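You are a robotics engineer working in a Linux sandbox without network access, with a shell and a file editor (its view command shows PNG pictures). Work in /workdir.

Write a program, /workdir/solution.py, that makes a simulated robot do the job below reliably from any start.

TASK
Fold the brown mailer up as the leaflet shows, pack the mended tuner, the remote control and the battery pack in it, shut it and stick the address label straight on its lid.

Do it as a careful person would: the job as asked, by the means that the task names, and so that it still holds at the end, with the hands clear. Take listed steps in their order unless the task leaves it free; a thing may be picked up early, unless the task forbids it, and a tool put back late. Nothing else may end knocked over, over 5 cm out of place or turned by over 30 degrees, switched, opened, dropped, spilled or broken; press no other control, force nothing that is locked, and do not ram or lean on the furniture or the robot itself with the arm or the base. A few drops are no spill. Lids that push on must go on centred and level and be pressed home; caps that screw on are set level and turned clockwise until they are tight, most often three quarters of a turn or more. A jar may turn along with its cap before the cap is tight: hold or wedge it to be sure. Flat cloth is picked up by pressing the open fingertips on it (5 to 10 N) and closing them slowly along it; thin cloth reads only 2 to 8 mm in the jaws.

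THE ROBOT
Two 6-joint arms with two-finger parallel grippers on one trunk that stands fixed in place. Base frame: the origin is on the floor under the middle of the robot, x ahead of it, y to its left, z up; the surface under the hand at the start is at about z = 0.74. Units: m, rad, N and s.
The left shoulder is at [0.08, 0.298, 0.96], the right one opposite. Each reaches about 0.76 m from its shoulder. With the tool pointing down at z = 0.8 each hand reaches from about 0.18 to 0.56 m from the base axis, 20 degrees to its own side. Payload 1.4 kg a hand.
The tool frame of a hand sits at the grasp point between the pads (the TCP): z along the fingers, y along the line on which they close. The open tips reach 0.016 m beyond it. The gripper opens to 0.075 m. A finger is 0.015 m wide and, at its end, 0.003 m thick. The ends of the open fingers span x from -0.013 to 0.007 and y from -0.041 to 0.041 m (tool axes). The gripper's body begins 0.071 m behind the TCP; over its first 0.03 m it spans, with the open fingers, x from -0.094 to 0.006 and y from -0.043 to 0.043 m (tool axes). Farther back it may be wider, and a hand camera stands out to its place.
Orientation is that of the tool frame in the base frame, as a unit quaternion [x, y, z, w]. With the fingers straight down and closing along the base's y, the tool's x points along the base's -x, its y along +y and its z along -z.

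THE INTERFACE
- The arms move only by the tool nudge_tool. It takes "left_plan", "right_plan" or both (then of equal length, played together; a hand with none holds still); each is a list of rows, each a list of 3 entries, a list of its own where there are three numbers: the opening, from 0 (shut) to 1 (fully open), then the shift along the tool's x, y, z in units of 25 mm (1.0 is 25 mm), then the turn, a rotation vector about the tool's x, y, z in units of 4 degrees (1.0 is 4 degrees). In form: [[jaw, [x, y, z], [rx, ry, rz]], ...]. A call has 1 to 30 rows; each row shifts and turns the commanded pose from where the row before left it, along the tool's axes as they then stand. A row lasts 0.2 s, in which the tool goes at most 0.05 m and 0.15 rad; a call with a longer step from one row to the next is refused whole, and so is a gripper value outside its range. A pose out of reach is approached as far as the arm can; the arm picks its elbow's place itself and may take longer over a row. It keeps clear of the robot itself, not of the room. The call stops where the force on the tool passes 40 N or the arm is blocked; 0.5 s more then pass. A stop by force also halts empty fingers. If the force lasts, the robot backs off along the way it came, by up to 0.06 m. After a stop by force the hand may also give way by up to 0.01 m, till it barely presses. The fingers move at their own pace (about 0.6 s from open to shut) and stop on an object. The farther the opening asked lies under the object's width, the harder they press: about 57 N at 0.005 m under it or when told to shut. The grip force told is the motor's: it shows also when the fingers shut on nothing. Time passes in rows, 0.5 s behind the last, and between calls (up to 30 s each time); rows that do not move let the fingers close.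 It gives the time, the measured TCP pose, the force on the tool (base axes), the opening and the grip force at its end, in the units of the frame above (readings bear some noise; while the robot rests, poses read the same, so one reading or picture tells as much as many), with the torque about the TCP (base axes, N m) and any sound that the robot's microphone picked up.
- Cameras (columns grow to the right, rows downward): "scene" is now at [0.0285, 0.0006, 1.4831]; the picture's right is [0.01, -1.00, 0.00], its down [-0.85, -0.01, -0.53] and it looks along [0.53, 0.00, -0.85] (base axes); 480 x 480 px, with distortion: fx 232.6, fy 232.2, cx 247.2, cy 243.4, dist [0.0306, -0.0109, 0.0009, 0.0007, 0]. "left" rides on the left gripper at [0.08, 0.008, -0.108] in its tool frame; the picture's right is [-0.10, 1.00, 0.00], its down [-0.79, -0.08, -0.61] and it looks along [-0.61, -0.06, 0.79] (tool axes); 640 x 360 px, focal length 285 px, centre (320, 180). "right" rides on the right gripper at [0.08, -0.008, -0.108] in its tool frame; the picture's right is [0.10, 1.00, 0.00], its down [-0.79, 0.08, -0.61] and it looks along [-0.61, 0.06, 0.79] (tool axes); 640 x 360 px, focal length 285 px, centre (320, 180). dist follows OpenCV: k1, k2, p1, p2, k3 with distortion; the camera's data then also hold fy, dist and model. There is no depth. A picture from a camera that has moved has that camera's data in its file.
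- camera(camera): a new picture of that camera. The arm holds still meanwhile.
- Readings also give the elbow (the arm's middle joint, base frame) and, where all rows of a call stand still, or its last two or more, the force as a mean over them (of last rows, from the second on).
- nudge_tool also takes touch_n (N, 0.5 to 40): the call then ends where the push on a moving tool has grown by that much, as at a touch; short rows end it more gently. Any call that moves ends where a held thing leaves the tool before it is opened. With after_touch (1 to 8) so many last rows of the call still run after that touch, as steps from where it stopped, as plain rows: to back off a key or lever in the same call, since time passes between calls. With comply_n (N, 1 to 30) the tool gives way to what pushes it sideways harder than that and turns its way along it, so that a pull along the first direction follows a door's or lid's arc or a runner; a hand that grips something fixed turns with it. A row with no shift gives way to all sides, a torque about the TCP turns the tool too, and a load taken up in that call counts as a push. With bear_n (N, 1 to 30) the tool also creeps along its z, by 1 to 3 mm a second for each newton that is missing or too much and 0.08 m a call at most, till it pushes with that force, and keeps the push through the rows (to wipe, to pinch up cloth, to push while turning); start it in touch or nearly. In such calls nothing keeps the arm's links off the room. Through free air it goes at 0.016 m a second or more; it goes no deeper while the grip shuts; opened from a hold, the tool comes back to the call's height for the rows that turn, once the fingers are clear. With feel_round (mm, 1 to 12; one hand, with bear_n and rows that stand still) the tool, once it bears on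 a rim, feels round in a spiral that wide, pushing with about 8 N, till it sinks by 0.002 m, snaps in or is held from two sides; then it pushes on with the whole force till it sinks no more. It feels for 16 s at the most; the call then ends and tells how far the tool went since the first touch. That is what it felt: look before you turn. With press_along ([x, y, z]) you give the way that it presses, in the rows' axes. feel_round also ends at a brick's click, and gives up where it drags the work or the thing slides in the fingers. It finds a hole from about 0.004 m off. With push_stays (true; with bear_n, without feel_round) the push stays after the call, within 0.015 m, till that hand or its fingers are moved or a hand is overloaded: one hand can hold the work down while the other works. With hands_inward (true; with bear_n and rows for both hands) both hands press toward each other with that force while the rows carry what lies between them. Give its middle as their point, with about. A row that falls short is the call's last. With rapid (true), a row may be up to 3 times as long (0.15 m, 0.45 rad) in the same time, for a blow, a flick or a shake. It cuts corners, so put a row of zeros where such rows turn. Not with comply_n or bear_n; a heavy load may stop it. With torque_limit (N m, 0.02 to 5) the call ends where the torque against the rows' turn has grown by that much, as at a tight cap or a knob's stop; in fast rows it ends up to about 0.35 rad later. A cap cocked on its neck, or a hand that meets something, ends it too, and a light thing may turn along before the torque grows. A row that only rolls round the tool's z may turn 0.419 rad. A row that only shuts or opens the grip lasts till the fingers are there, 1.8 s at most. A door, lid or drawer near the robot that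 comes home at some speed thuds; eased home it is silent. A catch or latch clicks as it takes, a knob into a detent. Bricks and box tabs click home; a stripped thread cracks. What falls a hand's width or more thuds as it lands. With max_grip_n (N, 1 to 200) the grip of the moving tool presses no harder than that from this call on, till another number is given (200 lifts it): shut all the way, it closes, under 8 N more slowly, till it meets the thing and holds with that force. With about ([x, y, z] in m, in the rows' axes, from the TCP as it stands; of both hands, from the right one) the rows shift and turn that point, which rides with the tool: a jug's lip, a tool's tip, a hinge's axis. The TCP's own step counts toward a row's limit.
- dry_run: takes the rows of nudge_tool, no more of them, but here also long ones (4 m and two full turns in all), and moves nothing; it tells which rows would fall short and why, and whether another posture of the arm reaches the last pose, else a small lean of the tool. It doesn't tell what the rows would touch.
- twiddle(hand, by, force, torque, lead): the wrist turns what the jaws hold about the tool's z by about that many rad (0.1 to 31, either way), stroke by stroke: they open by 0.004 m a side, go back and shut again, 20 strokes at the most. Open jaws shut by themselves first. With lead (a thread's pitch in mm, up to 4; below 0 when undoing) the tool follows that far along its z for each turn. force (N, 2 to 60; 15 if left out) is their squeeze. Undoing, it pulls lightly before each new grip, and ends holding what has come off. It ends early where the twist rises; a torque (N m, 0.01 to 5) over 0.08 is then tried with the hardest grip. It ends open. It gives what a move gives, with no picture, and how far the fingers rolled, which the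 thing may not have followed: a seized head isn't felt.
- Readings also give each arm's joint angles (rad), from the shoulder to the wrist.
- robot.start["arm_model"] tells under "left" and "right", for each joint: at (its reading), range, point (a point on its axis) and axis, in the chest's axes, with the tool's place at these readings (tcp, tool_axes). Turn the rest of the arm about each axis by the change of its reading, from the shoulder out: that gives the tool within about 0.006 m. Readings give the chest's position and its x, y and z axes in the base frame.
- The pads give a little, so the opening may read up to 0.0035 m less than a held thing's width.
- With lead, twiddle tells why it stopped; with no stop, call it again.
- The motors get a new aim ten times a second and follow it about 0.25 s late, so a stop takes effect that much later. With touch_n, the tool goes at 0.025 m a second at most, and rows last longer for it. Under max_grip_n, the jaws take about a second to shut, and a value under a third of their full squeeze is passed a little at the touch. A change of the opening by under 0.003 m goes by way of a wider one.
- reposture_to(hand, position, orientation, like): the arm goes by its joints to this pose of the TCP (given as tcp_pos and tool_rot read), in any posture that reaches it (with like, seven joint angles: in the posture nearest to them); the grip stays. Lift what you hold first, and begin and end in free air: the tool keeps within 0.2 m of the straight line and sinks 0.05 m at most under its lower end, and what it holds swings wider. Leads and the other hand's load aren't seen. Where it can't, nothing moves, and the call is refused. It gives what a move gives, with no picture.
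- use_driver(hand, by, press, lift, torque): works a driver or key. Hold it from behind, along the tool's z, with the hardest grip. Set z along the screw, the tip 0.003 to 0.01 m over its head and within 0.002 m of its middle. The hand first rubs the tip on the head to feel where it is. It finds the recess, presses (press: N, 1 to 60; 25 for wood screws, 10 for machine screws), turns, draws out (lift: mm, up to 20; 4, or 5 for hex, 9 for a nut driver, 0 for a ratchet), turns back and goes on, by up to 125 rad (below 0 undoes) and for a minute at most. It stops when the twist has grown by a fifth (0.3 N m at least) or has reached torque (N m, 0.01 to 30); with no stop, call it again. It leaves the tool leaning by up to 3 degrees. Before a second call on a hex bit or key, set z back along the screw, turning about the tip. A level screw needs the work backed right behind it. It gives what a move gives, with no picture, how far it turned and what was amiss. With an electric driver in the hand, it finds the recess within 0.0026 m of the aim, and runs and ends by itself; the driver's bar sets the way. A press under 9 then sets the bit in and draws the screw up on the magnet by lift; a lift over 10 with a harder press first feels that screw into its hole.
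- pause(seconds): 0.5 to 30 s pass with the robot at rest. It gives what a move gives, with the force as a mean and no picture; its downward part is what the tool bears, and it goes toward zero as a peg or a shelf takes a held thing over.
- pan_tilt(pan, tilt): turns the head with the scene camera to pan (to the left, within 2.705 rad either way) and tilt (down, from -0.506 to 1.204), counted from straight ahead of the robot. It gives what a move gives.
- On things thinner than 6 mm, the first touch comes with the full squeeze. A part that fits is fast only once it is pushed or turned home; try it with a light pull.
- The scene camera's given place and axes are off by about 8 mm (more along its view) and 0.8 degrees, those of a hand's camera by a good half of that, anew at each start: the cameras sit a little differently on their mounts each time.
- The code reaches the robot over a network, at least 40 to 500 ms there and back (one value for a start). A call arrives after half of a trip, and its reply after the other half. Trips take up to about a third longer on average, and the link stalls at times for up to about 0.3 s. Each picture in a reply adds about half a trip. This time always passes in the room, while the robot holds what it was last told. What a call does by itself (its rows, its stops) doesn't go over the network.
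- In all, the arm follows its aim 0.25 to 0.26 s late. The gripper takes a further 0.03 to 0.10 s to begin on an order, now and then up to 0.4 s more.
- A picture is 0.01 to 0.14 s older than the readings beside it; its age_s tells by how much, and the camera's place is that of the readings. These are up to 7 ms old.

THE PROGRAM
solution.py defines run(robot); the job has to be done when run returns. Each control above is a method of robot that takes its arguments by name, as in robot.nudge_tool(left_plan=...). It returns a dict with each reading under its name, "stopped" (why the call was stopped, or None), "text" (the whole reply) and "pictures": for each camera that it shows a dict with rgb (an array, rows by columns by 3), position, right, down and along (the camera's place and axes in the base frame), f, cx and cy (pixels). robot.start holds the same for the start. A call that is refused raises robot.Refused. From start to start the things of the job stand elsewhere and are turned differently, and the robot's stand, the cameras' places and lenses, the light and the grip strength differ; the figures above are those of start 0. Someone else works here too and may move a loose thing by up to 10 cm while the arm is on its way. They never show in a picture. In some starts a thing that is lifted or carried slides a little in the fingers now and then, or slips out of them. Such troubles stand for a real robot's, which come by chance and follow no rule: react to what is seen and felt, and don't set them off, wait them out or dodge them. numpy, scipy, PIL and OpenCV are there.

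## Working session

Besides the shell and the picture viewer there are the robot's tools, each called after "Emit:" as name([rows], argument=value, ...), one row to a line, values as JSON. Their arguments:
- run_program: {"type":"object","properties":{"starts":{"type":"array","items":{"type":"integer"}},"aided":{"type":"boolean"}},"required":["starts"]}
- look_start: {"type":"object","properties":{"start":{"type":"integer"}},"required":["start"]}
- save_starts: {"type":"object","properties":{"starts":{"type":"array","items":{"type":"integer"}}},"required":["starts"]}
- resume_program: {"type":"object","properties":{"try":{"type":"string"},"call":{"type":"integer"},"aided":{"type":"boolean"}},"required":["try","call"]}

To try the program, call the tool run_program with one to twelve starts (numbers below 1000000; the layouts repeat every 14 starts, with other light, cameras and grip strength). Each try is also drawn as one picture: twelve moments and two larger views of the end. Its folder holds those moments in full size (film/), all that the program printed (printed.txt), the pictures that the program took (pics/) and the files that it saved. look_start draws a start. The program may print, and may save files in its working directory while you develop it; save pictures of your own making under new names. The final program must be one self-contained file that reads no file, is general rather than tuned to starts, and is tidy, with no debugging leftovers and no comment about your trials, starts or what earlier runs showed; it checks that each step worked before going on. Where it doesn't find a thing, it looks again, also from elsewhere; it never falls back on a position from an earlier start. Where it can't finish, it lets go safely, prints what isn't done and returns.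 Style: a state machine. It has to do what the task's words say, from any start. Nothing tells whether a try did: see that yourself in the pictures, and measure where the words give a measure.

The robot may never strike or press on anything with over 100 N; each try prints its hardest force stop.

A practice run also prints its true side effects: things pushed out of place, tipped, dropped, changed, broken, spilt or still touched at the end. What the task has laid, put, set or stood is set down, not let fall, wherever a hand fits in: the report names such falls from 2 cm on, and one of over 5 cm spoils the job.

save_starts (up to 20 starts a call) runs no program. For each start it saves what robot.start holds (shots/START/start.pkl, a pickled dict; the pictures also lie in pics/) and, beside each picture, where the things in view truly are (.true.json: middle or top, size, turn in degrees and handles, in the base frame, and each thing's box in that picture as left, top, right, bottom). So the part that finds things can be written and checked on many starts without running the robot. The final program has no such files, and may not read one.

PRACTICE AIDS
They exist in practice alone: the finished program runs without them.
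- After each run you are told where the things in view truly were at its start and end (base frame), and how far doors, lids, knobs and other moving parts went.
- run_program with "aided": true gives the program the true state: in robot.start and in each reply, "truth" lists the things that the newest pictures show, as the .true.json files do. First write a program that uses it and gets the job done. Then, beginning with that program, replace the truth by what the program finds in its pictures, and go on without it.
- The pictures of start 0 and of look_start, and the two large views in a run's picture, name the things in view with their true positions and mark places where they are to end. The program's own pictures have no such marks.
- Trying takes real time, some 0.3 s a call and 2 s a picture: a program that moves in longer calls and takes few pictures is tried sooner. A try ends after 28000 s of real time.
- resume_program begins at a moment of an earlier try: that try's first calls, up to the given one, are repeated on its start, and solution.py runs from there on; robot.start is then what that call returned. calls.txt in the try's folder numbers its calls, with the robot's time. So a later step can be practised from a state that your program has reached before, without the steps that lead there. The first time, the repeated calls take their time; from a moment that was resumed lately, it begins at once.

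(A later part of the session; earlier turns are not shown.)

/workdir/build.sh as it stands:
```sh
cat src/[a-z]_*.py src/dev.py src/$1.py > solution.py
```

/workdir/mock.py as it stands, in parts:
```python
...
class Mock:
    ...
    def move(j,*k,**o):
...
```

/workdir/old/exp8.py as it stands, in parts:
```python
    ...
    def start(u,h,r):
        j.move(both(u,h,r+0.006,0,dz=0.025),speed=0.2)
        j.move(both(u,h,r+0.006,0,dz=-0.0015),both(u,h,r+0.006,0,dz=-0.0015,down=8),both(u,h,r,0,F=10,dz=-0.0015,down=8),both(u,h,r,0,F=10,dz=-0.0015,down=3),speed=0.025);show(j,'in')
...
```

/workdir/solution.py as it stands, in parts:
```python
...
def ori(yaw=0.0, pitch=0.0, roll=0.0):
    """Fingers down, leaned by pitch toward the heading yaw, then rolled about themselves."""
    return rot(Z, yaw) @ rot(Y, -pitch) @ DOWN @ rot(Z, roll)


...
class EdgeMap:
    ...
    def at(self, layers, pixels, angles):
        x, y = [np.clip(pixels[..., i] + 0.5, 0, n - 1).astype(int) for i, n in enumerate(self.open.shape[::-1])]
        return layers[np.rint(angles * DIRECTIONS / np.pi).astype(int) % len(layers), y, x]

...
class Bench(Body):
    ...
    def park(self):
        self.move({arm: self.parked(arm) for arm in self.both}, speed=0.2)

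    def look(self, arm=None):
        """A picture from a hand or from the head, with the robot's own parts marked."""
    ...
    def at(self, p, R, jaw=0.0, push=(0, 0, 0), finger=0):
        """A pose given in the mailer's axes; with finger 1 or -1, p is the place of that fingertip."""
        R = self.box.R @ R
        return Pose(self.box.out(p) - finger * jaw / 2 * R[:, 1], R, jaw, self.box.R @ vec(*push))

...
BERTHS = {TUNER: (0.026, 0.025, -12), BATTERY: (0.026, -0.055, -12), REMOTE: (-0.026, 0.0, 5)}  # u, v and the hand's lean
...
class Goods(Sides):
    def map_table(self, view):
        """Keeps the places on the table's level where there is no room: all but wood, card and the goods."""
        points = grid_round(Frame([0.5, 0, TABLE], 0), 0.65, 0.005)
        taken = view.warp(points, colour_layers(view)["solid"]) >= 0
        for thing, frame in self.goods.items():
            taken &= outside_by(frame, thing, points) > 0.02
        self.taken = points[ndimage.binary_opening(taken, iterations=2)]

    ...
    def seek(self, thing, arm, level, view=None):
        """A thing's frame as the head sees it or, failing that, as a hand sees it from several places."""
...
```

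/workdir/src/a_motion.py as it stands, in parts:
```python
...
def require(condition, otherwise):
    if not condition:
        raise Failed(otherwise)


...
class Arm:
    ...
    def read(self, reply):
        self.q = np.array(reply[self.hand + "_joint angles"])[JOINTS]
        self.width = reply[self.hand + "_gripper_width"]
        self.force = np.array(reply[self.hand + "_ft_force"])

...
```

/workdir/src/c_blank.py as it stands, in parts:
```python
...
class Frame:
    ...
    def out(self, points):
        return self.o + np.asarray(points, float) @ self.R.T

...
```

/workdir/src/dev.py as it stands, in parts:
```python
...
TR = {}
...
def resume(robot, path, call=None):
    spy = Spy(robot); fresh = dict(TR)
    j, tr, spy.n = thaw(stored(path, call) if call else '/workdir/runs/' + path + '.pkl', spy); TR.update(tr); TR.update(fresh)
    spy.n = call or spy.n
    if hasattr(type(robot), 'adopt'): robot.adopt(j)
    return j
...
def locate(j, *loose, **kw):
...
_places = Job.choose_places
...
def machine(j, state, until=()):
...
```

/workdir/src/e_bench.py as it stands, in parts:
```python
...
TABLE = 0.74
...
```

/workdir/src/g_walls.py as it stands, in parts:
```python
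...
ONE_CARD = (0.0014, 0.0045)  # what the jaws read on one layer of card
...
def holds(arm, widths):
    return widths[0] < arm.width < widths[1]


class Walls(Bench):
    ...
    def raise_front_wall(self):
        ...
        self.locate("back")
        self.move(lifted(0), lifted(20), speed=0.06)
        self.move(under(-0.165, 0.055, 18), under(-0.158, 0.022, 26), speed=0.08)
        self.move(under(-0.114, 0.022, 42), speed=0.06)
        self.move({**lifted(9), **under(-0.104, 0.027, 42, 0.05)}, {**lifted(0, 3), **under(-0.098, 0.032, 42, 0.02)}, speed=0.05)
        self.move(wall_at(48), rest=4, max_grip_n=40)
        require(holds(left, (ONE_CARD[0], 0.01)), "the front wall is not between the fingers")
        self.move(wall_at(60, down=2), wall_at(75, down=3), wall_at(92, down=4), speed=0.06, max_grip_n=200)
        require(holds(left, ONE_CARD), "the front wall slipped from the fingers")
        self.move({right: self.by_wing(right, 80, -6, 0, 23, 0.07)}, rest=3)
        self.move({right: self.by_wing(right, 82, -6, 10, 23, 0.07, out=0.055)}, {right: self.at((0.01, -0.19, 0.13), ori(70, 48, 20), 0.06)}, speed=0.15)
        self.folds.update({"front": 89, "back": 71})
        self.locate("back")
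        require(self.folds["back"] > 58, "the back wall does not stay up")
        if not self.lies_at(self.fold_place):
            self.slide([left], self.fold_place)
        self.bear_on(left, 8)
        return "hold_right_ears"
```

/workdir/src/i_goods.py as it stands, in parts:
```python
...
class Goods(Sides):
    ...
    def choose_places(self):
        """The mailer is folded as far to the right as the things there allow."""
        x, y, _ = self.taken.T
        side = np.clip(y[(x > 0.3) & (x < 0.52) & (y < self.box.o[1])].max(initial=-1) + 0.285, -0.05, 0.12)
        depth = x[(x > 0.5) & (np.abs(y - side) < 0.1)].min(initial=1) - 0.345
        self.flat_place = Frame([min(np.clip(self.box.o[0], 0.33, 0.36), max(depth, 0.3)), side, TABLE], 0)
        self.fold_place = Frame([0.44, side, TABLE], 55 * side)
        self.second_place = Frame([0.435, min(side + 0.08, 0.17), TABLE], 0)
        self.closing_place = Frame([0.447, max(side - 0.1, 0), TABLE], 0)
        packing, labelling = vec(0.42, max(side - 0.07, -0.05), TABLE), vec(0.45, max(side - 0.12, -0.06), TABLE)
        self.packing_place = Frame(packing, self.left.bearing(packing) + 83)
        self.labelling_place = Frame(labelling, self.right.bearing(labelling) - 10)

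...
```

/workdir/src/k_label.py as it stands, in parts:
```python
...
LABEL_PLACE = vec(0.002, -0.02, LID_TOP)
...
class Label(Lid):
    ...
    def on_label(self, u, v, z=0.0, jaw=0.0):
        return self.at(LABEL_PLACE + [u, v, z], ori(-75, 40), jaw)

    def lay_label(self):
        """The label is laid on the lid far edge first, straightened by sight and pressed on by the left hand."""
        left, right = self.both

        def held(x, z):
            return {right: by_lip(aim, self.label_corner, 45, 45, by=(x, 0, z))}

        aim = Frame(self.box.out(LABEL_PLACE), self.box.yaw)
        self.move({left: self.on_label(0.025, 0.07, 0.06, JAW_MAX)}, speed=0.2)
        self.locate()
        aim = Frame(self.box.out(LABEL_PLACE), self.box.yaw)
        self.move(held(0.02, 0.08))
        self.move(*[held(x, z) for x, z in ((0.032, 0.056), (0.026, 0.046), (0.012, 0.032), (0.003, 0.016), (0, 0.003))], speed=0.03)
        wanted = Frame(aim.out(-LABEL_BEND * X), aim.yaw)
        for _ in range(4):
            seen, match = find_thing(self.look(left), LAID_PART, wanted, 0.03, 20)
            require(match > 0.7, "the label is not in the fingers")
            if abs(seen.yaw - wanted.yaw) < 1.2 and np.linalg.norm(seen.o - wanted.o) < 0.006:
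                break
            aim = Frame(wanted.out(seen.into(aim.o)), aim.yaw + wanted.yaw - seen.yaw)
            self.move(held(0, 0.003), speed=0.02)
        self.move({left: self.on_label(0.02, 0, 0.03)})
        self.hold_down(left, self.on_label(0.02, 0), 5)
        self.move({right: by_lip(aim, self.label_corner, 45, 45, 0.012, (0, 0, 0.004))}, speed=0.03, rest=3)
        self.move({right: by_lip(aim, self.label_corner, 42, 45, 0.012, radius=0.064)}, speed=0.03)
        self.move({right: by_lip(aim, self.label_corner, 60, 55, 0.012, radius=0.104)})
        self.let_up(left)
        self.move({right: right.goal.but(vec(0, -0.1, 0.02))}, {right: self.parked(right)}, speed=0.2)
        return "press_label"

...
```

```bash
cd /workdir && cat src/d_mailer.py src/d_track.py src/d_wares.py; cat mock.py | head -120; cat src/exp70.py; cat lg.sh ends.sh
```

```text
# ---------------------------------------------------------------- the mailer as it folds

def panel_table():
    """Each panel's parent, hinge point, hinge axis and outline, all on the flat blank. Paired panels are (name, side)."""
    def both_sides(*half):
        return list(half) + [(u, -v) for u, v in half[::-1]]

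    table = {"floor": (None, (0, 0), Y, both_sides((-0.064, 0.103), (0.064, 0.103))),
             "front": ("floor", (-0.064, 0), Y, both_sides((-0.064, 0.1005), (-0.137, 0.1005))),
             "back": ("floor", (0.064, 0), -Y, both_sides((0.064, 0.1005), (0.1377, 0.1005))),
             "lid": ("back", (0.1377, 0), -Y, both_sides((0.1377, 0.092), (0.262, 0.092))),
             "tuck": ("lid", (0.262, 0), -Y, both_sides((0.262, 0.088), (0.305, 0.088), (0.323, 0.08), (0.3295, 0.062)))}
    for s in (1, -1):
        def add(name, parent, hinge, *outline):
            table[name, s] = (parent, (0, s * hinge), s * X, [(u, s * v) for u, v in outline])

        for name, t in (("front", -1), ("back", 1)):
            ear = (0.067, 0.1005), (0.067, 0.157), (0.071, 0.161), (0.119, 0.161), (0.133, 0.136), (0.1346, 0.1005)
            add(name + " ear", name, 0.1005, *[(t * u, v) for u, v in ear])
        add("outer", "floor", 0.103, (-0.0653, 0.103), (-0.0653, 0.1766), (0.0653, 0.1766), (0.0653, 0.103))
        add("top", ("outer", s), 0.1766, (-0.061, 0.1766), (-0.061, 0.1833), (0.061, 0.1833), (0.061, 0.1766))
        add("inner", ("top", s), 0.1833, (-0.061, 0.1833), (-0.058, 0.254), (0.058, 0.254), (0.061, 0.1833))
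        add("wing", "lid", 0.092, (0.141, 0.092), (0.165, 0.132), (0.193, 0.157), (0.232, 0.157), (0.2554, 0.092))
    return {name: (parent, vec(*hinge, CARD / 2), axis, np.array([(u, v, CARD / 2) for u, v in outline]))
            for name, (parent, hinge, axis, outline) in table.items()}


PANELS = panel_table()


def placement(panel, folds):
    """The turn and shift that take a panel from the flat blank to where the folds (degrees by panel) put it."""
    parent, hinge, axis, _ = PANELS[panel]
    if parent is None:
        return np.eye(3), np.zeros(3)
    R, t = placement(parent, folds)
    turn = rot(axis, folds.get(panel, 0.0))
    return R @ turn, t + R @ (hinge - turn @ hinge)


def folded(panel, folds, points):
    R, t = placement(panel, folds)
    return np.asarray(points, float) @ R.T + t


def crease_moment(deg, length):
    """The moment (N m) with which a crease of some length resists its first folding."""
    return 1.1 * length * np.clip(deg / 10, 0, 1)


# ---------------------------------------------------------------- following the mailer by its edges

SLAB = corners((0.0, -0.4, 0.88), (0.152, 0.4, 0.892))  # the beam that carries the arms
HINGED = list(PANELS)[1:]
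DIRECTIONS = 12
NEAR_MOVES = np.mgrid[-21:22:3, -18:19:3, -9:10:1.5].reshape(3, -1).T  # mm along u and v, degrees
FAR_MOVES = np.mgrid[-110:111:5, -110:111:5, -24:25:3].reshape(3, -1).T


def hangs_on(panel, hinge):
    return panel is not None and (panel == hinge or hangs_on(PANELS[panel][0], hinge))


def edge_table(spacing=0.007):
    """Points along each panel's outline, each with the piece of outline that it stands for; a hinge counts once."""
    table = {}
    for name in HINGED:
        outline = PANELS[name][3]
        hinges = [(hinge, axis) for parent, hinge, axis, _ in PANELS.values() if parent == name]
        pieces = []
        for a, b in zip(outline, np.roll(outline, -1, 0)):
            n = int(np.linalg.norm(b - a) / spacing)
            if n > 1 and not any(np.linalg.norm(np.cross((a + b) / 2 - hinge, axis)) < 1e-4 for hinge, axis in hinges):
                pieces += [(a + (b - a) * (i + 0.5) / n, (b - a) / n) for i in range(n)]
        table[name] = np.array(pieces)
    return table


def edge_filter(angle):
    """An even and an odd filter for an edge of one direction, as one complex kernel."""
    y, x = np.mgrid[-5:6, -5:6]
    along, across = x * np.cos(angle) + y * np.sin(angle), y * np.cos(angle) - x * np.sin(angle)
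    window, wave = np.exp(-0.5 * ((along / 3.5) ** 2 + (across / 1.2) ** 2)), np.exp(1.3j * across)
    return (window * (wave - np.average(wave, weights=window)) / window.sum()).astype(np.complex64)


EDGES = edge_table()
EDGE_TURNS_ON = np.array([[hangs_on(name, hinge) for hinge in HINGED] for name in HINGED for _ in EDGES[name]])
EDGE_FILTERS = [edge_filter(np.pi * k / DIRECTIONS) for k in range(DIRECTIONS)]


def grown(mask, radius):
    return cv2.dilate(mask.astype(np.uint8), cv2.getStructuringElement(cv2.MORPH_ELLIPSE, (2 * radius + 1,) * 2)) > 0


def silhouette(view, parts):
    """Where convex parts lie in a picture."""
    mask = np.zeros(view.rgb.shape[:2], np.uint8)
    for part in parts:
        ahead = part[(part - view.p) @ view.R[:, 2] > 0.02]
        if len(ahead) > 2 and np.linalg.norm(part - view.p, axis=1).min() > 0.04:
            cv2.fillConvexPoly(mask, cv2.convexHull(view.project(ahead).round().astype(np.int32)), 1)
    return mask > 0


class Shape:
    """The edges of the mailer with given folds, in its own axes."""

    def __init__(self, folds):
        self.placed = {name: placement(name, folds) for name in PANELS}
        edges = np.concatenate([EDGES[name] @ self.placed[name][0].T + [self.placed[name][1], np.zeros(3)] for name in HINGED])
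        self.points, self.pieces = edges[:, 0], edges[:, 1]

    def seen_from(self, eye, which):
        """The numbers of those among the edge points that no panel hides."""
        points = self.points[which]
        rays = (eye - points) / np.linalg.norm(eye - points, axis=1, keepdims=True)
        hidden = np.zeros(len(points), bool)
        for name, (R, t) in self.placed.items():
            starts, ways, outline = (points - t) @ R, rays @ R, PANELS[name][3]
            distance = (CARD / 2 - starts[:, 2]) / (ways[:, 2] + 1e-9)
            inward = np.diff(outline, axis=0, append=outline[:1])[:, [1, 0, 2]] * [-1, 1, 0]
            sides = (starts + distance[:, None] * ways) @ inward.T > (outline * inward).sum(1)
            hidden |= (distance > 0.002) & (sides.all(1) | ~sides.any(1))
        return np.flatnonzero(which)[~hidden]

    def motions(self, k):
        """How edge points move for a millimetre along u and v, and for a degree of yaw and of each fold."""
        axes = np.array([Z] + [self.placed[name][0] @ PANELS[name][2] for name in HINGED])
        pivots = np.array([np.zeros(3)] + [self.placed[name][0] @ PANELS[name][1] + self.placed[name][1] for name in HINGED])
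        turns = np.cross(np.radians(axes), self.points[k, None] - pivots) * np.c_[np.ones(len(k)), EDGE_TURNS_ON[k]][..., None]
        return np.concatenate([np.broadcast_to([0.001 * X, 0.001 * Y], (len(k), 2, 3)), turns], 1)


class EdgeMap:
    """How much each pixel of a picture speaks for an edge of card in each direction."""

    def __init__(self, view):
        self.view, self.scale = view, 0.5 if isinstance(view, HandView) else 1.0

        def small(image):
            return cv2.resize(image.astype(np.float32), None, fx=self.scale, fy=self.scale, interpolation=cv2.INTER_AREA)

        grey = np.log(small(view.rgb) @ np.float32([0.3, 0.4, 0.3]) + 20)
        energy = np.array([cv2.filter2D(grey, -1, f.real.copy()) ** 2 + cv2.filter2D(grey, -1, f.imag.copy()) ** 2 for f in EDGE_FILTERS])
        self.open = ~grown(small(view.robot) > 0.3, 3)
        self.open[:2] = self.open[-2:] = self.open[:, :2] = self.open[:, -2:] = False
        card = grown(small(brownness(view.rgb) | (view.rgb.max(-1) < 70)) > 0.5, 2)
        self.strength = energy / (cv2.dilate(energy.max(0), np.ones((3, 3))) + 0.008 ** 2) * (self.open & card)
        self.votes = np.array([cv2.GaussianBlur(s, (0, 0), 1.0) - 0.7 * cv2.blur(s, (15, 15)) for s in self.strength])
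        self.votes -= self.open * np.where(card, 0.03, 0.3)

    def pixels(self, points):
        return (self.view.project(points) + 0.5) * self.scale - 0.5

    def trace(self, frame, shape, which):
        """The edge points in view: their numbers, pixels, directions (rad) and weights."""
        k = shape.seen_from(frame.into(self.view.p), which)
        pixels = self.pixels(frame.out(shape.points[k]))
        piece = self.pixels(frame.out(shape.points[k] + shape.pieces[k])) - pixels
        near = self.view.inside(pixels / self.scale, -40) & ((frame.out(shape.points[k]) - self.view.p) @ self.view.R[:, 2] > 0.06)
        return k[near], pixels[near], np.arctan2(piece[near, 1], piece[near, 0]), np.minimum(np.linalg.norm(piece[near], axis=1) / 3, 1)

    def at(self, layers, pixels, angles):
        x, y = [np.clip(pixels[..., i] + 0.5, 0, n - 1).astype(int) for i, n in enumerate(self.open.shape[::-1])]
        return layers[np.rint(angles * DIRECTIONS / np.pi).astype(int) % len(layers), y, x]

    def score(self, frame, shape, which, moves):
        """The votes for some of the edges, for each move (mm along u and v, degrees) of the mailer from a frame."""
        k, _, angles, weights = self.trace(frame, shape, which)
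        turns, index = np.unique(moves[:, 2], return_inverse=True)
        turned = np.array([Frame(frame.o, frame.yaw + turn).out(shape.points[k]) for turn in turns], np.float32)
        shifts = (0.001 * moves[:, :2] @ frame.R.T[:2]).astype(np.float32)
        return self.at(self.votes, self.pixels(turned[index] + shifts[:, None]), angles) @ weights


def moved(frame, move):
    return Frame(frame.out([0.001 * move[0], 0.001 * move[1], 0]), frame.yaw + move[2])


def search_mailer(maps, frame, folds, loose, moves=NEAR_MOVES):
    """Tries moves from a frame and, for the best ones, all angles of the loose folds, given as {panel: degrees either way}."""
    def turning_on(hinges):
        return EDGE_TURNS_ON[:, [HINGED.index(hinge) for hinge in hinges]].any(1)

    def score(trial, which):
        shape = Shape({**folds, **trial})
        under_table = (shape.points[which, 2] < -0.003).any()
        return sum(edges.score(frame, shape, which, moves) for edges in maps) - 100 * under_table

    sparse = np.arange(len(EDGE_TURNS_ON)) % 2 == 0
    total = 2 * score({}, ~turning_on(loose) & sparse) - 1.5 * np.minimum(np.linalg.norm(moves / [10, 10, 5], axis=1), 4)
    best = np.union1d(np.argsort(-total)[:60], np.argsort(-total - 2 * score({}, turning_on(loose) & sparse))[:40])
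    moves, total, folds = moves[best], total[best], dict(folds)
    for hinge in sorted(loose, key=HINGED.index):
        changes = np.linspace(-1, 1, 2 * int(np.clip(loose[hinge] / 1.5, 3, 8)) + 1)
        angles = folds[hinge] + loose[hinge] * changes
        which = turning_on([hinge]) & ~turning_on([other for other in loose if other != hinge and hangs_on(other, hinge)])
        scores = np.array([score({hinge: angle}, which) - 2.5 * abs(change) for angle, change in zip(angles, changes)])
        total = total + scores.max(0)
        folds[hinge] = angles[scores[:, total.argmax()].argmax()]
    return moved(frame, moves[total.argmax()]), folds


def fit_mailer(maps, frame, folds):
    """Draws place and folds to the nearest edges seen. Gives them, and the share of the edges in view that were found."""
    offsets = np.arange(-3, 4)
    spread = np.r_[6, 6, 3, np.full(len(HINGED), 7), np.full(2 * len(maps), 0.5)]
    state, n = np.zeros(len(spread)), 3 + len(HINGED)

    def result():
        return moved(frame, state[:3]), {name: folds[name] + change for name, change in zip(HINGED, state[3:n])}

    for reach in (2.5, 1.5, 1.2):
        place, shape = result()[0], Shape(result()[1])
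        rows, misses, weights, in_view = [], [], [], 1e-6
        for i, edges in enumerate(maps):
            k, pixels, angles, weight = edges.trace(place, shape, np.ones(len(shape.points), bool))
            across = np.c_[-np.sin(angles), np.cos(angles)]
            J = np.zeros((len(k), len(state)))
            J[:, :n] = ((edges.pixels(place.out(shape.points[k, None] + shape.motions(k))) - pixels[:, None]) * across[:, None]).sum(-1)
            J[:, n + 2 * i:n + 2 * i + 2] = across
            pixels = pixels + state[n + 2 * i:n + 2 * i + 2]
            found = edges.at(edges.strength, pixels[:, None] + offsets[:, None] * across[:, None], angles[:, None]) * np.exp(-0.15 * (offsets / reach) ** 2)
            rows.append(J)
            misses.append(found ** 3 @ offsets / ((found ** 3).sum(1) + 1e-9) + J @ state)
            weights.append(weight * found.max(1) ** 2)
            in_view += weight @ edges.at(edges.open[None], pixels, angles)
        J, misses, weights = map(np.concatenate, (rows, misses, weights))
        for _ in range(4):
            fitting = weights / (1 + (1.5 * (J @ state - misses) / reach) ** 4)
            state = np.linalg.solve(J.T * fitting @ J + 4 * np.diag(spread ** -2.0), J.T * fitting @ misses)
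    return *result(), fitting.sum() / in_view


def track_mailer(views, frame, folds, loose):
    """The mailer's frame and folds and how well they fit; where they fit badly nearby, the last view is searched far around."""
    maps = [EdgeMap(view) for view in views]
    near = fit_mailer(maps, *search_mailer(maps, frame, folds, loose))
    if near[2] > 0.33:
        return near
    elsewhere = search_mailer(maps[-1:], frame, folds, {}, FAR_MOVES)[0]
    far = fit_mailer(maps, *search_mailer(maps, elsewhere, folds, loose))
    return far if far[2] > near[2] + 0.04 else near


# ---------------------------------------------------------------- the goods and the label in pictures

Thing = namedtuple("Thing", "name length width height colour")
TUNER = Thing("mended tuner", 0.099, 0.054, 0.018, "black")
REMOTE = Thing("remote control", 0.132, 0.04, 0.016, "grey")
BATTERY = Thing("battery pack", 0.026, 0.054, 0.016, "green")  # each is gripped across its width
LABEL = Thing("address label", 0.1, 0.1, 0.0, "white")


def colour_layers(view):
    """For each colour 1 where a picture shows it, -1 where it does not and 0 where that is open. Solid is all but wood and card."""
    r, g, b = cv2.GaussianBlur(view.rgb.astype(np.float32), (0, 0), 0.7).transpose(2, 0, 1)
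    brown, warmth, light = brownness(view.rgb), (r - b) / (r + b + 100), r + g + b
    solid = np.clip(2.5 - 5 * warmth / np.median(np.r_[warmth[brown], 0.25]), -1, 1)
    patches = ndimage.label((solid < 0) | view.robot)[0]
    solid[np.bincount(patches.ravel())[patches] < 0.004 * solid.size] = 1  # brown print is no wood
    light = light / np.median(np.r_[light[brown], 350])
    green = np.sign(g - 1.2 * np.maximum(r, b) - 5)
    shown = {"solid": 1, "green": green, "white": np.clip(4 * light - 3.6, -1, 1),
             "grey": np.minimum(-green, np.where(light > 0.6, 1, 0.3)), "black": np.minimum(-green, np.where(light < 1, 1, 0.3))}
    return {colour: (np.minimum(solid, layer) * ~view.robot).astype(np.float32) for colour, layer in shown.items()}


def grid_round(frame, reach, step):
    n = int(reach / step)
    return frame.out(np.mgrid[-n:n + 1, -n:n + 1, 0:1].T[0] * step)


def outside_by(frame, thing, points):
    """How far points lie outside a thing's outline."""
    return (np.abs(frame.into(points)[..., :2]) - [thing.length / 2, thing.width / 2]).max(-1)


def find_thing(view, thing, near, reach, turn=90):
    """A thing's frame, within a reach and a turn of a frame on its level, and how well it matches there (up to 2)."""
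    layers = colour_layers(view)
    radius = np.hypot(thing.length, thing.width) / 2 + 0.018
    for step, turns in ((0.003, np.arange(-turn, turn + 1, 5)), (0.001, np.arange(-5, 5.1, 0.5))):
        points, cells = grid_round(near, reach + radius, step), grid_round(Frame(np.zeros(3), 0), radius, step)
        own, around = [np.minimum(view.warp(points, layers[colour]), view.warp(points + thing.height * Z, layers[colour]))
                       for colour in (thing.colour, "solid" if thing.height else thing.colour)]
        found = []
        for by in turns:
            out = outside_by(Frame(np.zeros(3), by), thing, cells).astype(np.float32)
            inner, ring = np.clip(-out / 0.005, 0, 1), np.clip(1 - np.abs(out / 0.005 - 1), 0, 1)
            score = cv2.matchTemplate(own, inner / inner.sum(), cv2.TM_CCORR) - cv2.matchTemplate(around, ring / ring.sum(), cv2.TM_CCORR)
            i, j = np.add(np.unravel_index(score.argmax(), score.shape), len(cells) // 2)
            found.append((Frame(points[i, j], near.yaw + by), score.max()))
        (near, match), reach = max(found, key=lambda one: one[1]), 0.006
    return near, match
"""Kinematic stand-in for the robot: catches crashes and reach problems offline."""
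import sys, pickle, json, runpy, os, numpy as np
from scipy.spatial.transform import Rotation as Rot
sys.path.insert(0,'/workdir/src')
import kin
class Mock:
    class Refused(Exception): pass
    def __init__(s,n):
        s.start=pickle.load(open(f'/workdir/shots/{n}/start.pkl','rb'))
        T={}
        for c in ['scene','left','right']:
            for t in json.load(open(f'/workdir/shots/{n}/pics/000_{c}.true.json'))['things']: T[t['name']]=t
        s.truth=list(T.values()); s.start['truth']=s.truth
        s.K={h:kin.Kin(s.start,h) for h in('left','right')}
        s.q={h:k.q0.copy() for h,k in s.K.items()}; s.qc={h:k.q0.copy() for h,k in s.K.items()}
        s.c={h:k.fk(k.q0) for h,k in s.K.items()}; s.w={h:0.075 for h in s.K}; s.t=0; s.calls=0
    def adopt(s,j):
        s.j=j;s.truth=[]
        for h,a in j.arms.items():
            s.q[h]=a.q.copy();s.qc[h]=a.q.copy();s.c[h]=(a.sent.p.copy(),a.sent.R.copy())
    def rep(s):
        r={'stopped':None,'text':'t: 0','t':s.t,'truth':s.truth,'pictures':{}}
        for h in s.K:
            r[h+'_joint angles']=list(np.insert(s.q[h],2,0)); r[h+'_gripper_width']=s.w[h]; r[h+'_ft_force']=[0,0,0]; r[h+'_torque']=[0,0,0]; r[h+'_gripper_force']=0
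            p,R=s.K[h].fk(s.q[h]); r[h+'_tcp_pos']=list(p); r[h+'_tool_rot']=list(Rot.from_matrix(R).as_quat())
        return r
    def nudge_tool(s,**kw):
        s.calls+=1
        n=max(len(kw.get(h+'_plan',[])) for h in s.K);assert n<=30;worst={}
        for i in range(n):
            for h in s.K:
                if not kw.get(h+'_plan'): continue
                j,d,w=kw[h+'_plan'][i]
                d=np.array(d)*0.025;w=np.radians(np.array(w)*4)
                assert np.linalg.norm(d)<=0.05 and np.linalg.norm(w)<=0.15 and 0<=j<=1
                p,R=s.c[h]; s.c[h]=(p+R@d,R@Rot.from_rotvec(w).as_matrix()); s.w[h]=j*0.075
                s.qc[h],e=s.K[h].ik(*s.c[h],s.qc[h],8)
                f=np.array([0.005,0.0165+0.016*np.sin(s.qc[h][1]),0.0175,0.015,0.0125,0.0125])
                s.q[h]=np.clip(s.q[h],s.qc[h]-f,s.qc[h]+f)
            for k,v in s.margins(kw,i==n-1).items(): worst[k]=min(v,worst.get(k,1))
        w=' '.join(f'{k}:{v*1000:.0f}' for k,v in worst.items() if v<(-0.012 if 'body' in k else 0.012 if k=='arms' else 0))
        if w: s.say('   !! margin',w)
        s.t+=0.2*n+0.9
        for h in s.K: s.q[h]=s.j.arms[h].q_goal.copy()
        return s.rep()
    def margins(s,kw,last):
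        S={};o={};D=lambda a,b:np.linalg.norm(a[:,None]-b,axis=2).min()
        slab=lambda v:np.hypot(np.maximum(v[:,0]-0.15,0),np.maximum(np.maximum(v[:,2]-0.89,0.81-v[:,2]),0)).min()
        def sk(h,q):
            p,R,pts,_=s.K[h].fk(q,True)
            return (np.vstack([np.linspace(pts[i],pts[i+1],12) for i in (2,3,4)]),np.linspace(pts[5],p,8),(p+R@[0.085,0,-0.119])[None])
        for h in s.K:
            S[h]=sk(h,s.qc[h]);o[h[0]+'body']=min(slab(S[h][0])-0.068,slab(S[h][2])-0.03)
        P=[(S['left'],S['right'])]+[(S[h],sk(k,s.j.arms[k].q_goal)) for h,k in (('left','right'),('right','left')) if kw.get(h+'_plan') and (last or not kw.get(k+'_plan'))]
        o['arms']=min(D(a[0],b[0]) for a,b in P)-0.1;o['hand-arm']=min(min(D(a[0],b[1]),D(a[1],b[0])) for a,b in P)-0.09;o['cam-arm']=min(min(D(a[0],b[2]),D(a[2],b[0])) for a,b in P)-0.06
        return o
    def pause(s,seconds): s.t+=seconds; return s.rep()
    def reposture_to(s,**k): return s.rep()
    def pan_tilt(s,**k): return s.rep()
    def camera(s,camera): return {'stopped':None,'text':'taken','truth':s.truth,'pictures':{camera:s.start['pictures'][camera]}}
def parked_view(g,j,n):
    import glob,cv2
    P=[sorted(glob.glob(d+'/pics/*_scene.png'))[1] for d in sorted(glob.glob('/workdir/runs/09*_start*')+glob.glob('/workdir/runs/1*_start*')) if int(d.split('start')[1])%14==n and len(glob.glob(d+'/pics/*_scene.png'))>1]
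    p=P[0] if P else f'/workdir/shots/{n}/pics/000_scene.png'
    d=json.load(open(p[:-3]+'json'));d['rgb']=cv2.imread(p)[...,::-1].copy();v=g['View'](d);g['read_blank'](v,j.box);v.robot=j.look().robot;return v
def stubs(g):
    J=g['Job'];F=g['Frame']
    def true(T):
        t=g['TR'][T.name];return F([*t['centre'][:2],0.815 if T is g['LABEL'] else 0.74],t['yaw']+(0 if T is g['TUNER'] else 90))
    J.seek=lambda j,T,*a,**k:getattr(j,'goods',{}).get(T) or true(T)
    g['find_thing']=lambda v,T,near,*a:(near,2)
    J.on_feeder=lambda j,v,near:near
    li=J.look_inside
    J.look_inside=lambda j:dict(list(li(j).items())[:len(j.packed)+1])
if __name__=='__main__':
    np.seterr(all="ignore")
    os.makedirs('/tmp/mock'+sys.argv[1],exist_ok=True); os.chdir('/tmp/mock'+sys.argv[1])
    m=Mock(int(sys.argv[1])); g={'__name__':'sol'}; exec(compile(open('/workdir/solution.py').read(),'/workdir/solution.py','exec'),g)
    def measure(j):
        t=g['TR']['brown mailer'];j.box=g['Frame']([*t['centre'][:2],.74],t['yaw']+90)
    g['Job'].measure_arms=measure; g['Job'].find_blank=lambda j:j.park(); g['Job'].measure_head=lambda j,v:parked_view(g,j,int(sys.argv[1])); g['Job'].settle=lambda j:0; stubs(g)
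    m.say=g['print'];init=g['Body'].__init__
    def hook(j,r): m.j=j;init(j,r)
    g['Body'].__init__=hook
    sys.path.insert(0,'/workdir');import clear
    LOW=[];OBS=clear.obstacles(int(sys.argv[1]))
    mv=g['Body'].move;aims=g['Arm'].aims;rec={}
    def aims2(a,poses,lead):
        q=a.q_goal
        for p in poses: q=a.solve(p.p,p.R,q)[0];rec.setdefault(a,[]).append((q,p.jaw))
        return aims(a,poses,lead)
    mv=g['_move']
    def move(j,*k,**o):
        rec.clear();r=mv(j,*k,**o);n=max(len(v) for v in rec.values());worst=(99,)
        for i in sorted(set(list(range(0,n,2))+[n-1])):
            st=[rec[a][i] if a in rec else (a.q_goal,a.goal.jaw) for a in j.arms.values()]
            if np.linalg.norm(np.subtract(*[a.fk(q)[0] for a,(q,w) in zip(j.arms.values(),st)]))>0.4: continue
            c=clear.near(*[{k:v[::2] for k,v in clear.armparts(a,q,w).items()} for a,(q,w) in zip(j.arms.values(),st)],0.012)
            if c: worst=min(worst,c[0]+(f'{i+1}/{n}',))
        if worst[0]<99: m.say('   !! hands',*worst)
        worst=(99,);O={**{k:v for k,v in OBS.items() if k in('feeder','table')},**{T.name[:6]:(clear.Frame(f.o+[0,0,0.008],f.yaw),np.array([T.length,T.width,0.018])/2) for T,f in getattr(j,'goods',{}).items() if g['STATE'] not in('pack','make_room')}}
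        for a,v in rec.items():
            for i in sorted(set(list(range(0,n,3))+[n-1])):
                parts={k:p[::2] for k,p in clear.armparts(a,*v[i]).items()};c=clear.room(parts,O,0.008);P=np.vstack(list(parts.values()));LOW.append((g['STATE'],a.hand,P[P[:,2]<0.80]))
                if c: worst=min(worst,c[0]+(a.hand[0],f'{i+1}/{n}',))
        if worst[0]<99: m.say('   !! room',*worst)
        return r
    g['_move']=move;g['Arm'].aims=aims2
    if 'resume(robot' in open('/workdir/solution.py').read().split('def run(')[-1]: m.start['truth']=[]
    g['run'](m)
    pickle.dump((LOW,m.j.taken,m.j.fold_place.o),open('low.pkl','wb'));print('time',round(m.t),'calls',m.calls); out=[]
    for l in open('log.txt'):
        if l.startswith('PLAN'): print(l.strip())
        elif '!!' in l: out.append(l.strip()[3:80].replace('margin ',''))
        elif out: print(l.split(':')[0].strip()[:36],'<-','; '.join(out));out=[]
    if out: print('end <-','; '.join(out))
import os
def run(robot):
    j=Job(Spy(robot));machine(j,'survey',('make_room',));j.goods={}
    for x,y,yaw in eval(os.environ['P']):
        print('PLAN ---',x,y,yaw);j.box=j.closing_place=j.labelling_place=Frame([x,y,TABLE],yaw);j.folds.update({'back':86,'lid':-3,'tuck':0,WINGS[0]:0,WINGS[1]:0})
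        machine(j,*eval(os.environ['S']));j.park()
#!/bin/bash
# lg.sh FROM [TO] [starts...] : part of the last run's logs
n=${RUN:-$(ls -d /workdir/runs/* | tail -1 | xargs basename | cut -d_ -f1)}; a=$1; b=${2:-ZZZ}; shift; shift
for r in $( [ $# -gt 0 ] && for s in "$@"; do echo /workdir/runs/${n}_start$s; done || ls -d /workdir/runs/${n}_*); do echo "== $(basename $r)"; sed -n "/$a/,/$b/p" $r/log.txt | cut -c1-200; done
#!/bin/bash
n=${RUN:-$(ls -d /workdir/runs/* | tail -1 | xargs basename | cut -d_ -f1)}
for r in /workdir/runs/${n}_*; do echo "== $(basename $r): $(grep '^## [a-z]' $r/log.txt | tail -1)"; tail -${1:-8} $r/log.txt | cut -c1-200; done
```

```bash
cd /workdir && python3 - <<'E'
import re
def sub(f,a,b):
    s=open(f).read(); assert s.count(a)==1,(f,a,s.count(a)); open(f,'w').write(s.replace(a,b))
sub('src/i_goods.py',"self.closing_place = Frame([0.447, max(side - 0.1, 0), TABLE], 0)","self.closing_place = Frame([0.44, max(side - 0.05, 0), TABLE], 60 * max(side - 0.05, 0))")
sub('src/k_label.py',"""        aim = Frame(self.box.out(LABEL_PLACE), self.box.yaw)
        self.move({left: self.on_label(0.025""","""        self.move({left: self.on_label(0.025""")
sub('src/g_walls.py',"""        require(holds(left, ONE_CARD), "the front wall slipped from the fingers")""","""        require(holds(left, (ONE_CARD[0], 0.01)), "the front wall slipped from the fingers")""")
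sub('src/g_walls.py',"""        self.folds.update({"front": 89, "back": 71})
        self.locate("back")""","""        self.folds.update({"front": 86, "back": 71})
        self.locate("front", "back")""")
E
cat > ed.py <<'E'
def sub(f,a,b,n=1):
    f='/workdir/src/'+f if '/' not in f else f
    s=open(f).read(); assert s.count(a)==n,(f,a,s.count(a)); open(f,'w').write(s.replace(a,b))
E
bash build.sh exp70; S="'turn_parcel',('done',)" P="(0.45,-0.06,22),(0.45,-0.06,12),(0.45,-0.02,15)" python3 mock.py 0; RUN=091 bash lg.sh "## raise_front" "## hold_right" 9 0
```

```text
time 364 calls 169
PLAN [ 0.36 -0.  ] []
PLAN --- 0.45 -0.06 22
#8 peel_label+8 <- room -2 f- feeder r 7/13
#18 lay_label+10 <- hands 4 f- f+ 13/13
#19 lay_label+11 <- hands 2 f- plate 1/19
#23 hold_down+2 <- hands 11 plate f+ 3/4
#24 hold_down+3 <- hand-arm:-9; hands 11 plate f+ 1/3
#25 lay_label+22 <- hand-arm:-28; hands 3 plate f+ 3/5
#26 lay_label+23 <- hand-arm:-11; hands 2 plate f+ 1/6
#27 lay_label+24 <- hand-arm:-27; hands 10 plate f+ 1/3
#28 let_up+1 <- hand-arm:-26; hands 12 plate f+ 3/5
PLAN --- 0.45 -0.06 12
#68 peel_label+8 <- room -2 f- feeder r 7/13
#78 lay_label+10 <- hands 4 f- f+ 13/13
#79 lay_label+11 <- hands 2 f- plate 1/19
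#83 hold_down+2 <- hands 11 plate f+ 3/4
#84 hold_down+3 <- hand-arm:-12; hands 11 plate f+ 1/3
#85 lay_label+22 <- hand-arm:-29; hands 3 plate f+ 3/5
#86 lay_label+23 <- hand-arm:-13; hands 2 plate f+ 1/6
#87 lay_label+24 <- hand-arm:-30; hands 10 plate f+ 1/3
#88 let_up+1 <- hand-arm:-28; hands 12 plate f+ 3/5
PLAN --- 0.45 -0.02 15
#128 peel_label+8 <- room -2 f- feeder r 7/13
#138 lay_label+10 <- hands 4 f- f+ 13/14
#139 lay_label+11 <- hands 2 f- plate 1/19
#143 hold_down+2 <- hands 11 plate f+ 3/4
#144 hold_down+3 <- hand-arm:-9; hands 11 plate f+ 1/3
#145 lay_label+22 <- hand-arm:-29; hands 3 plate f+ 3/5
#146 lay_label+23 <- hand-arm:-11; hands 2 plate f+ 1/6
#147 lay_label+24 <- hand-arm:-30; hands 10 plate f+ 1/3
#148 let_up+1 <- hand-arm:-27; hands 12 plate f+ 3/5
== 091_start9
## raise_front_wall call 112 t 193
#113 raise_front_wall+14: (437,123)y6  | le(-3,-1,-1)F(4,0,0)
   LOOK#117 raise_front_wall+15 q0.41 0.4s mv(-3,-2,-1) err(2,1,0.3) B=85/84
   !! miss right 12 [ 29  61  24  65  46 -46]
#118 raise_front_wall+16: (448,153)y5 t18 B=81 Lid=-8 lfe=2 rfe=1 rw=4 | re(-2,2,10)F(4,1,-1)w2.1
#119 raise_front_wall+17: (448,153)y5 t18  | le(-3,3,-4)F(0,1,3)
#120 raise_front_wall+18: (448,153)y5 t18 lo=2 | le(-5,3,-3)F(1,-1,2)
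   !! miss right 9 [ 18  59  56  44  24 -58]
#121 raise_front_wall+19: (458,133)y-3 t6 F=1 B=96 Lid=-11 ro=2 rw=-8 | le(-8,6,-8)F(2,1,1) re(0,-3,-5)F(7,-1,8)w2.1
   !! miss left 3 [ 26  24 169 -63  75 -65]
#122 raise_front_wall+20: (462,134)y-4 t2 F=23 B=92 | le(-1,2,-2)F(-6,2,4)w7.3
#123 raise_front_wall+22: (464,134)y-5 F=77 B=94 Lid=-13 lo=0 ro=1 rw=-10 | le(15,-5,19)F(-5,3,14)w5.7
## FAILED the front wall slipped from the fingers
== 091_start0
## raise_front_wall call 127 t 196
#128 raise_front_wall+14: (433,3)y-3 t1  | le(-3,2,-2)F(1,0,2)
   LOOK#132 raise_front_wall+15 q0.37 0.4s mv(-8,-3,-3) err(1,-3,0.1) F=5/0 B=82/83
#133 raise_front_wall+16: (434,23)y-4 t17 Lid=-7 lfe=1 rfe=1 | re(-1,1,-1)F(-8,-2,-2)w2.0
#134 raise_front_wall+17: (434,22)y-4 t17  | le(-4,5,-4)F(0,1,2)
#135 raise_front_wall+18: (435,22)y-4 t17 lo=2 | le(-5,4,-5)F(0,-1,3)
#136 raise_front_wall+19: (450,6)y-11 t8 F=2 B=96 rw=-6 | le(-4,6,-5)F(1,1,3) re(0,-4,-6)F(-3,0,6)w2.0
#137 raise_front_wall+20: (446,6)y-9 t2 F=42 B=88 | le(4,-4,9)F(1,0,5)w3.4
#138 raise_front_wall+22: (446,6)y-9 F=87 lo=0 | le(10,-8,9)F(-3,0,9)w2.8
#139 raise_front_wall+24: (450,7)y-7 B=71 rw=0 | re(0,-2,-2)F(-5,2,1)
#140 raise_front_wall+25: (450,8)y-7 B=69 | re(0,0,-3)F(3,-1,-1)
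   LOOK#144 raise_front_wall+27 q0.47 0.5s mv(15,8,-4) err(-0,-1,0.0) B=68/69 Lid=-6
#145 slide+8: (450,11)y3 B=65 ro=0 | le(19,-5,11)F(4,-2,2)w2.5
#146 bear_on+2: (450,11)y3  | le(18,-4,10)F(1,2,10)w2.5
#147 bear_on+3: (450,11)y3 F=90 | le(4,0,-1)F(-4,2,8)w2.5
## hold_right_ears call 147 t 226
```

```bash
cd /workdir && cat >> src/dev.py <<'E'
def pick(robot, *points):
    for path, call in points:
        TR.clear(); j = resume(robot, path, call)
        if abs(j.reply['t'] - robot.start['t']) < 0.3: return j
    raise SystemExit('no checkpoint at %f' % robot.start['t'])
E
cat > src/exp64.py <<'E'
def run(robot):
    j=pick(robot,('091_start0',361),('091_start10',360),('091_start12',351))
    j.folds['front']=89
    j.move({a: j.at((-0.04, a.side*0.22, 0.13), ori(0, 38), 0.04) for a in j.both}, speed=0.2); j.park()
    view=j.look()
    j.goods, j.packed = {thing: j.seek(thing, j.left, TABLE, view) for thing in BERTHS}, {}
    j.map_table(view); _places(j)
    j.move({a: j.at((-0.04, a.side*0.22, 0.13), ori(0, 38), 0.04) for a in j.both}, speed=0.2)
    machine(j,'turn_tray',('done',))
E
bash build.sh exp64; python3 -c "import ast;ast.parse(open('solution.py').read())"; for s in 0 10 12; do tail -2 runs/091_start$s/calls.txt; done
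```

```text
360 485.3 s camera
361 485.4 s camera
359 626.4 s camera
360 627.1 s camera
350 494.1 s camera
351 494.3 s camera
```

Emit:
resume_program(try="091_start0", call=361, aided=true)

```text
start 0: the program ran to its end; ended at 524 s after 28 calls; force stops 0; side effects: none; picture: runs/092_start0/film.png
truly, at the start (base frame, m): brown mailer middle [0.385, 0.107, 0.741], turned -63.0 degrees; mended tuner middle [0.776, 0.331, 0.749], turned -32.0 degrees; brown mailer inside top [0.389, 0.109, 0.743], turned -63.0 degrees; remote control middle [0.377, 0.381, 0.748], turned -113.0 degrees; battery pack middle [0.595, 0.393, 0.748], turned 91.0 degrees; address label middle [0.394, -0.341, 0.815], turned -92.0 degrees; brown mailer left wall top middle [0.304, 0.268, 0.741], turned to 0.0 degrees (shut 90.0, open 0.0); brown mailer left inner wall middle [0.286, 0.303, 0.741], turned to 0.0 degrees (shut 90.0, open 0.0); brown mailer left outer wall middle [0.322, 0.232, 0.741], turned to 0.0 degrees (shut 90.0, open 0.0); brown mailer front wall middle [0.296, 0.062, 0.741], turned to 0.0 degrees (shut 90.0, open 0.0); brown mailer left front ear middle [0.239, 0.177, 0.741], turned to -0.0 degrees (shut 90.0, open 0.0); brown mailer right front ear middle [0.355, -0.052, 0.741], turned to -0.0 degrees (shut 90.0, open 0.0); brown mailer left back ear middle [0.416, 0.267, 0.741], turned to 0.0 degrees (shut 90.0, open 0.0); brown mailer right outer wall middle [0.449, -0.018, 0.741], turned to -0.0 degrees (shut 90.0, open 0.0); brown mailer right wall top middle [0.467, -0.053, 0.741], turned to 0.0 degrees (shut 90.0, open 0.0); brown mailer back wall middle [0.475, 0.153, 0.741], turned to -0.0 degrees (shut 90.0, open 0.0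)
truly, at the end (base frame, m): brown mailer middle [0.416, -0.054, 0.741], turned -51.0 degrees; mended tuner middle [0.776, 0.331, 0.749], turned -32.0 degrees; brown mailer inside top [0.419, -0.051, 0.743], turned -51.0 degrees; remote control middle [0.377, 0.381, 0.748], turned -113.0 degrees; battery pack middle [0.595, 0.393, 0.748], turned 91.0 degrees; address label middle [0.394, -0.341, 0.815], turned -92.0 degrees; label feeder middle [0.427, -0.342, 0.777], turned -92.0 degrees; folded grey t-shirt middle [0.458, 0.611, 0.769], turned -89.0 degrees; folded grey t-shirt middle [0.475, 0.616, 0.749], turned -91.0 degrees; brown mailer right front ear middle [0.449, -0.156, 0.779], turned to 89.6 degrees (shut 90.0, open 0.0)
truly, parts that move: brown mailer left wall top turns from 90 (shut) to 0 (open) degrees: 0 at the start, 0 to 99 on the way, 90.6 at the end; brown mailer left inner wall turns from 90 (shut) to 0 (open) degrees: 0 at the start, -0.3 to 111.5 on the way, 88.8 at the end; brown mailer left outer wall turns from 90 (shut) to 0 (open) degrees: 0 at the start, -0.3 to 90.4 on the way, 89.6 at the end; brown mailer front wall turns from 90 (shut) to 0 (open) degrees: 0 at the start, 0 to 92.1 on the way, 84.7 at the end; brown mailer left front ear turns from 90 (shut) to 0 (open) degrees: -0 at the start, -0 to 172 on the way, 89.5 at the end; brown mailer right front ear turns from 90 (shut) to 0 (open) degrees: -0 at the start, -0 to 172 on the way, 89.6 at the end; brown mailer left back ear turns from 90 (shut) to 0 (open) degrees: 0 at the start, -4.7 to 170.2 on the way, 89.6 at the end; brown mailer right outer wall turns from 90 (shut) to 0 (open) degrees: -0 at the start, -0.1 to 90.4 on the way, 89.6 at the end
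```

```bash
cd /workdir; cut -c1-220 runs/092_start0/log.txt; cat runs/092_start0/printed.txt | tail
```

```text
#362 run+3: (423,87)y-1 lfe=90 rfe=90 lo=90 lt=91 li=89 ro=90 rt=91 ri=89 lw=2 | le(-1,1,-3)F(4,0,0) re(-1,-3,-2)F(2,2,-1)
#363 park+1: (423,87)y-1 lbe=90 | le(-1,-1,0)F(-2,-3,-3) re(-3,-1,-1)F(-3,3,-1)
   FIND mended scene m1.28 [775. 334.] -30.0 err(-1,3,2.0) z0.749 t0
   FIND batter scene m1.72 [593. 395.] 0.0 err(-2,2,-1.0) z0.748 t0
   FIND remote scene m1.83 [374. 381.] -23.5 err(-3,0,-0.5) z0.748 t0
#366 run+7: (423,87)y-1  | le(-1,-1,0)F(0,0,2) re(-1,2,-2)F(-2,-2,0)
## turn_tray call 366 t 495 18:08
#367 turn_tray+2: (423,87)y-1 F=85 B=90 Lid=-8 rbe=90 | le(-2,1,0)F(-2,-3,-3)
#368 carry_tray+7: (423,87)y-1  | re(-2,0,-3)F(-3,-4,0)
   LOOK#372 carry_tray+8 q0.43 0.4s mv(4,-3,1) err(3,-3,-0.3) 
#373 carry_tray+9: (423,87)y-1  | re(2,0,0)F(-2,-1,2)
#374 carry_tray+10: (423,85)y-1  | re(2,0,0)F(-1,-3,2)w8.7
#375 carry_tray+12: (421,83)y-1  | re(0,-1,-1)F(0,0,-2)w8.7
#376 slide+8: (416,-53)y39 t1  | re(-1,0,-2)F(-3,2,1)w8.7
#377 let_go+2: (416,-53)y39 t1  | re(1,2,1)F(-1,0,0)w8.7
#378 let_go+3: (416,-54)y39 rt=90 ri=90 | re(0,1,1)F(0,0,0)
#379 leave_wall+2: (416,-54)y39  | re(-1,0,1)F(-1,1,-2)
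   LOOK#383 carry_tray+16 q0.49 0.5s mv(-5,-1,-0) err(1,-2,-0.3) 
#384 leave_tray+1: (416,-54)y39  | re(-2,1,-1)F(0,3,-2)
## pack call 384 t 520 18:44
   FIND mended scene m1.25 [776. 333.] -31.5 err(-0,2,0.5) z0.749 t0
PLAN fails mended tuner [0.7756 0.3334 0.74  ] -31.5
## FAILED the mended tuner cannot be brought to a free place
```

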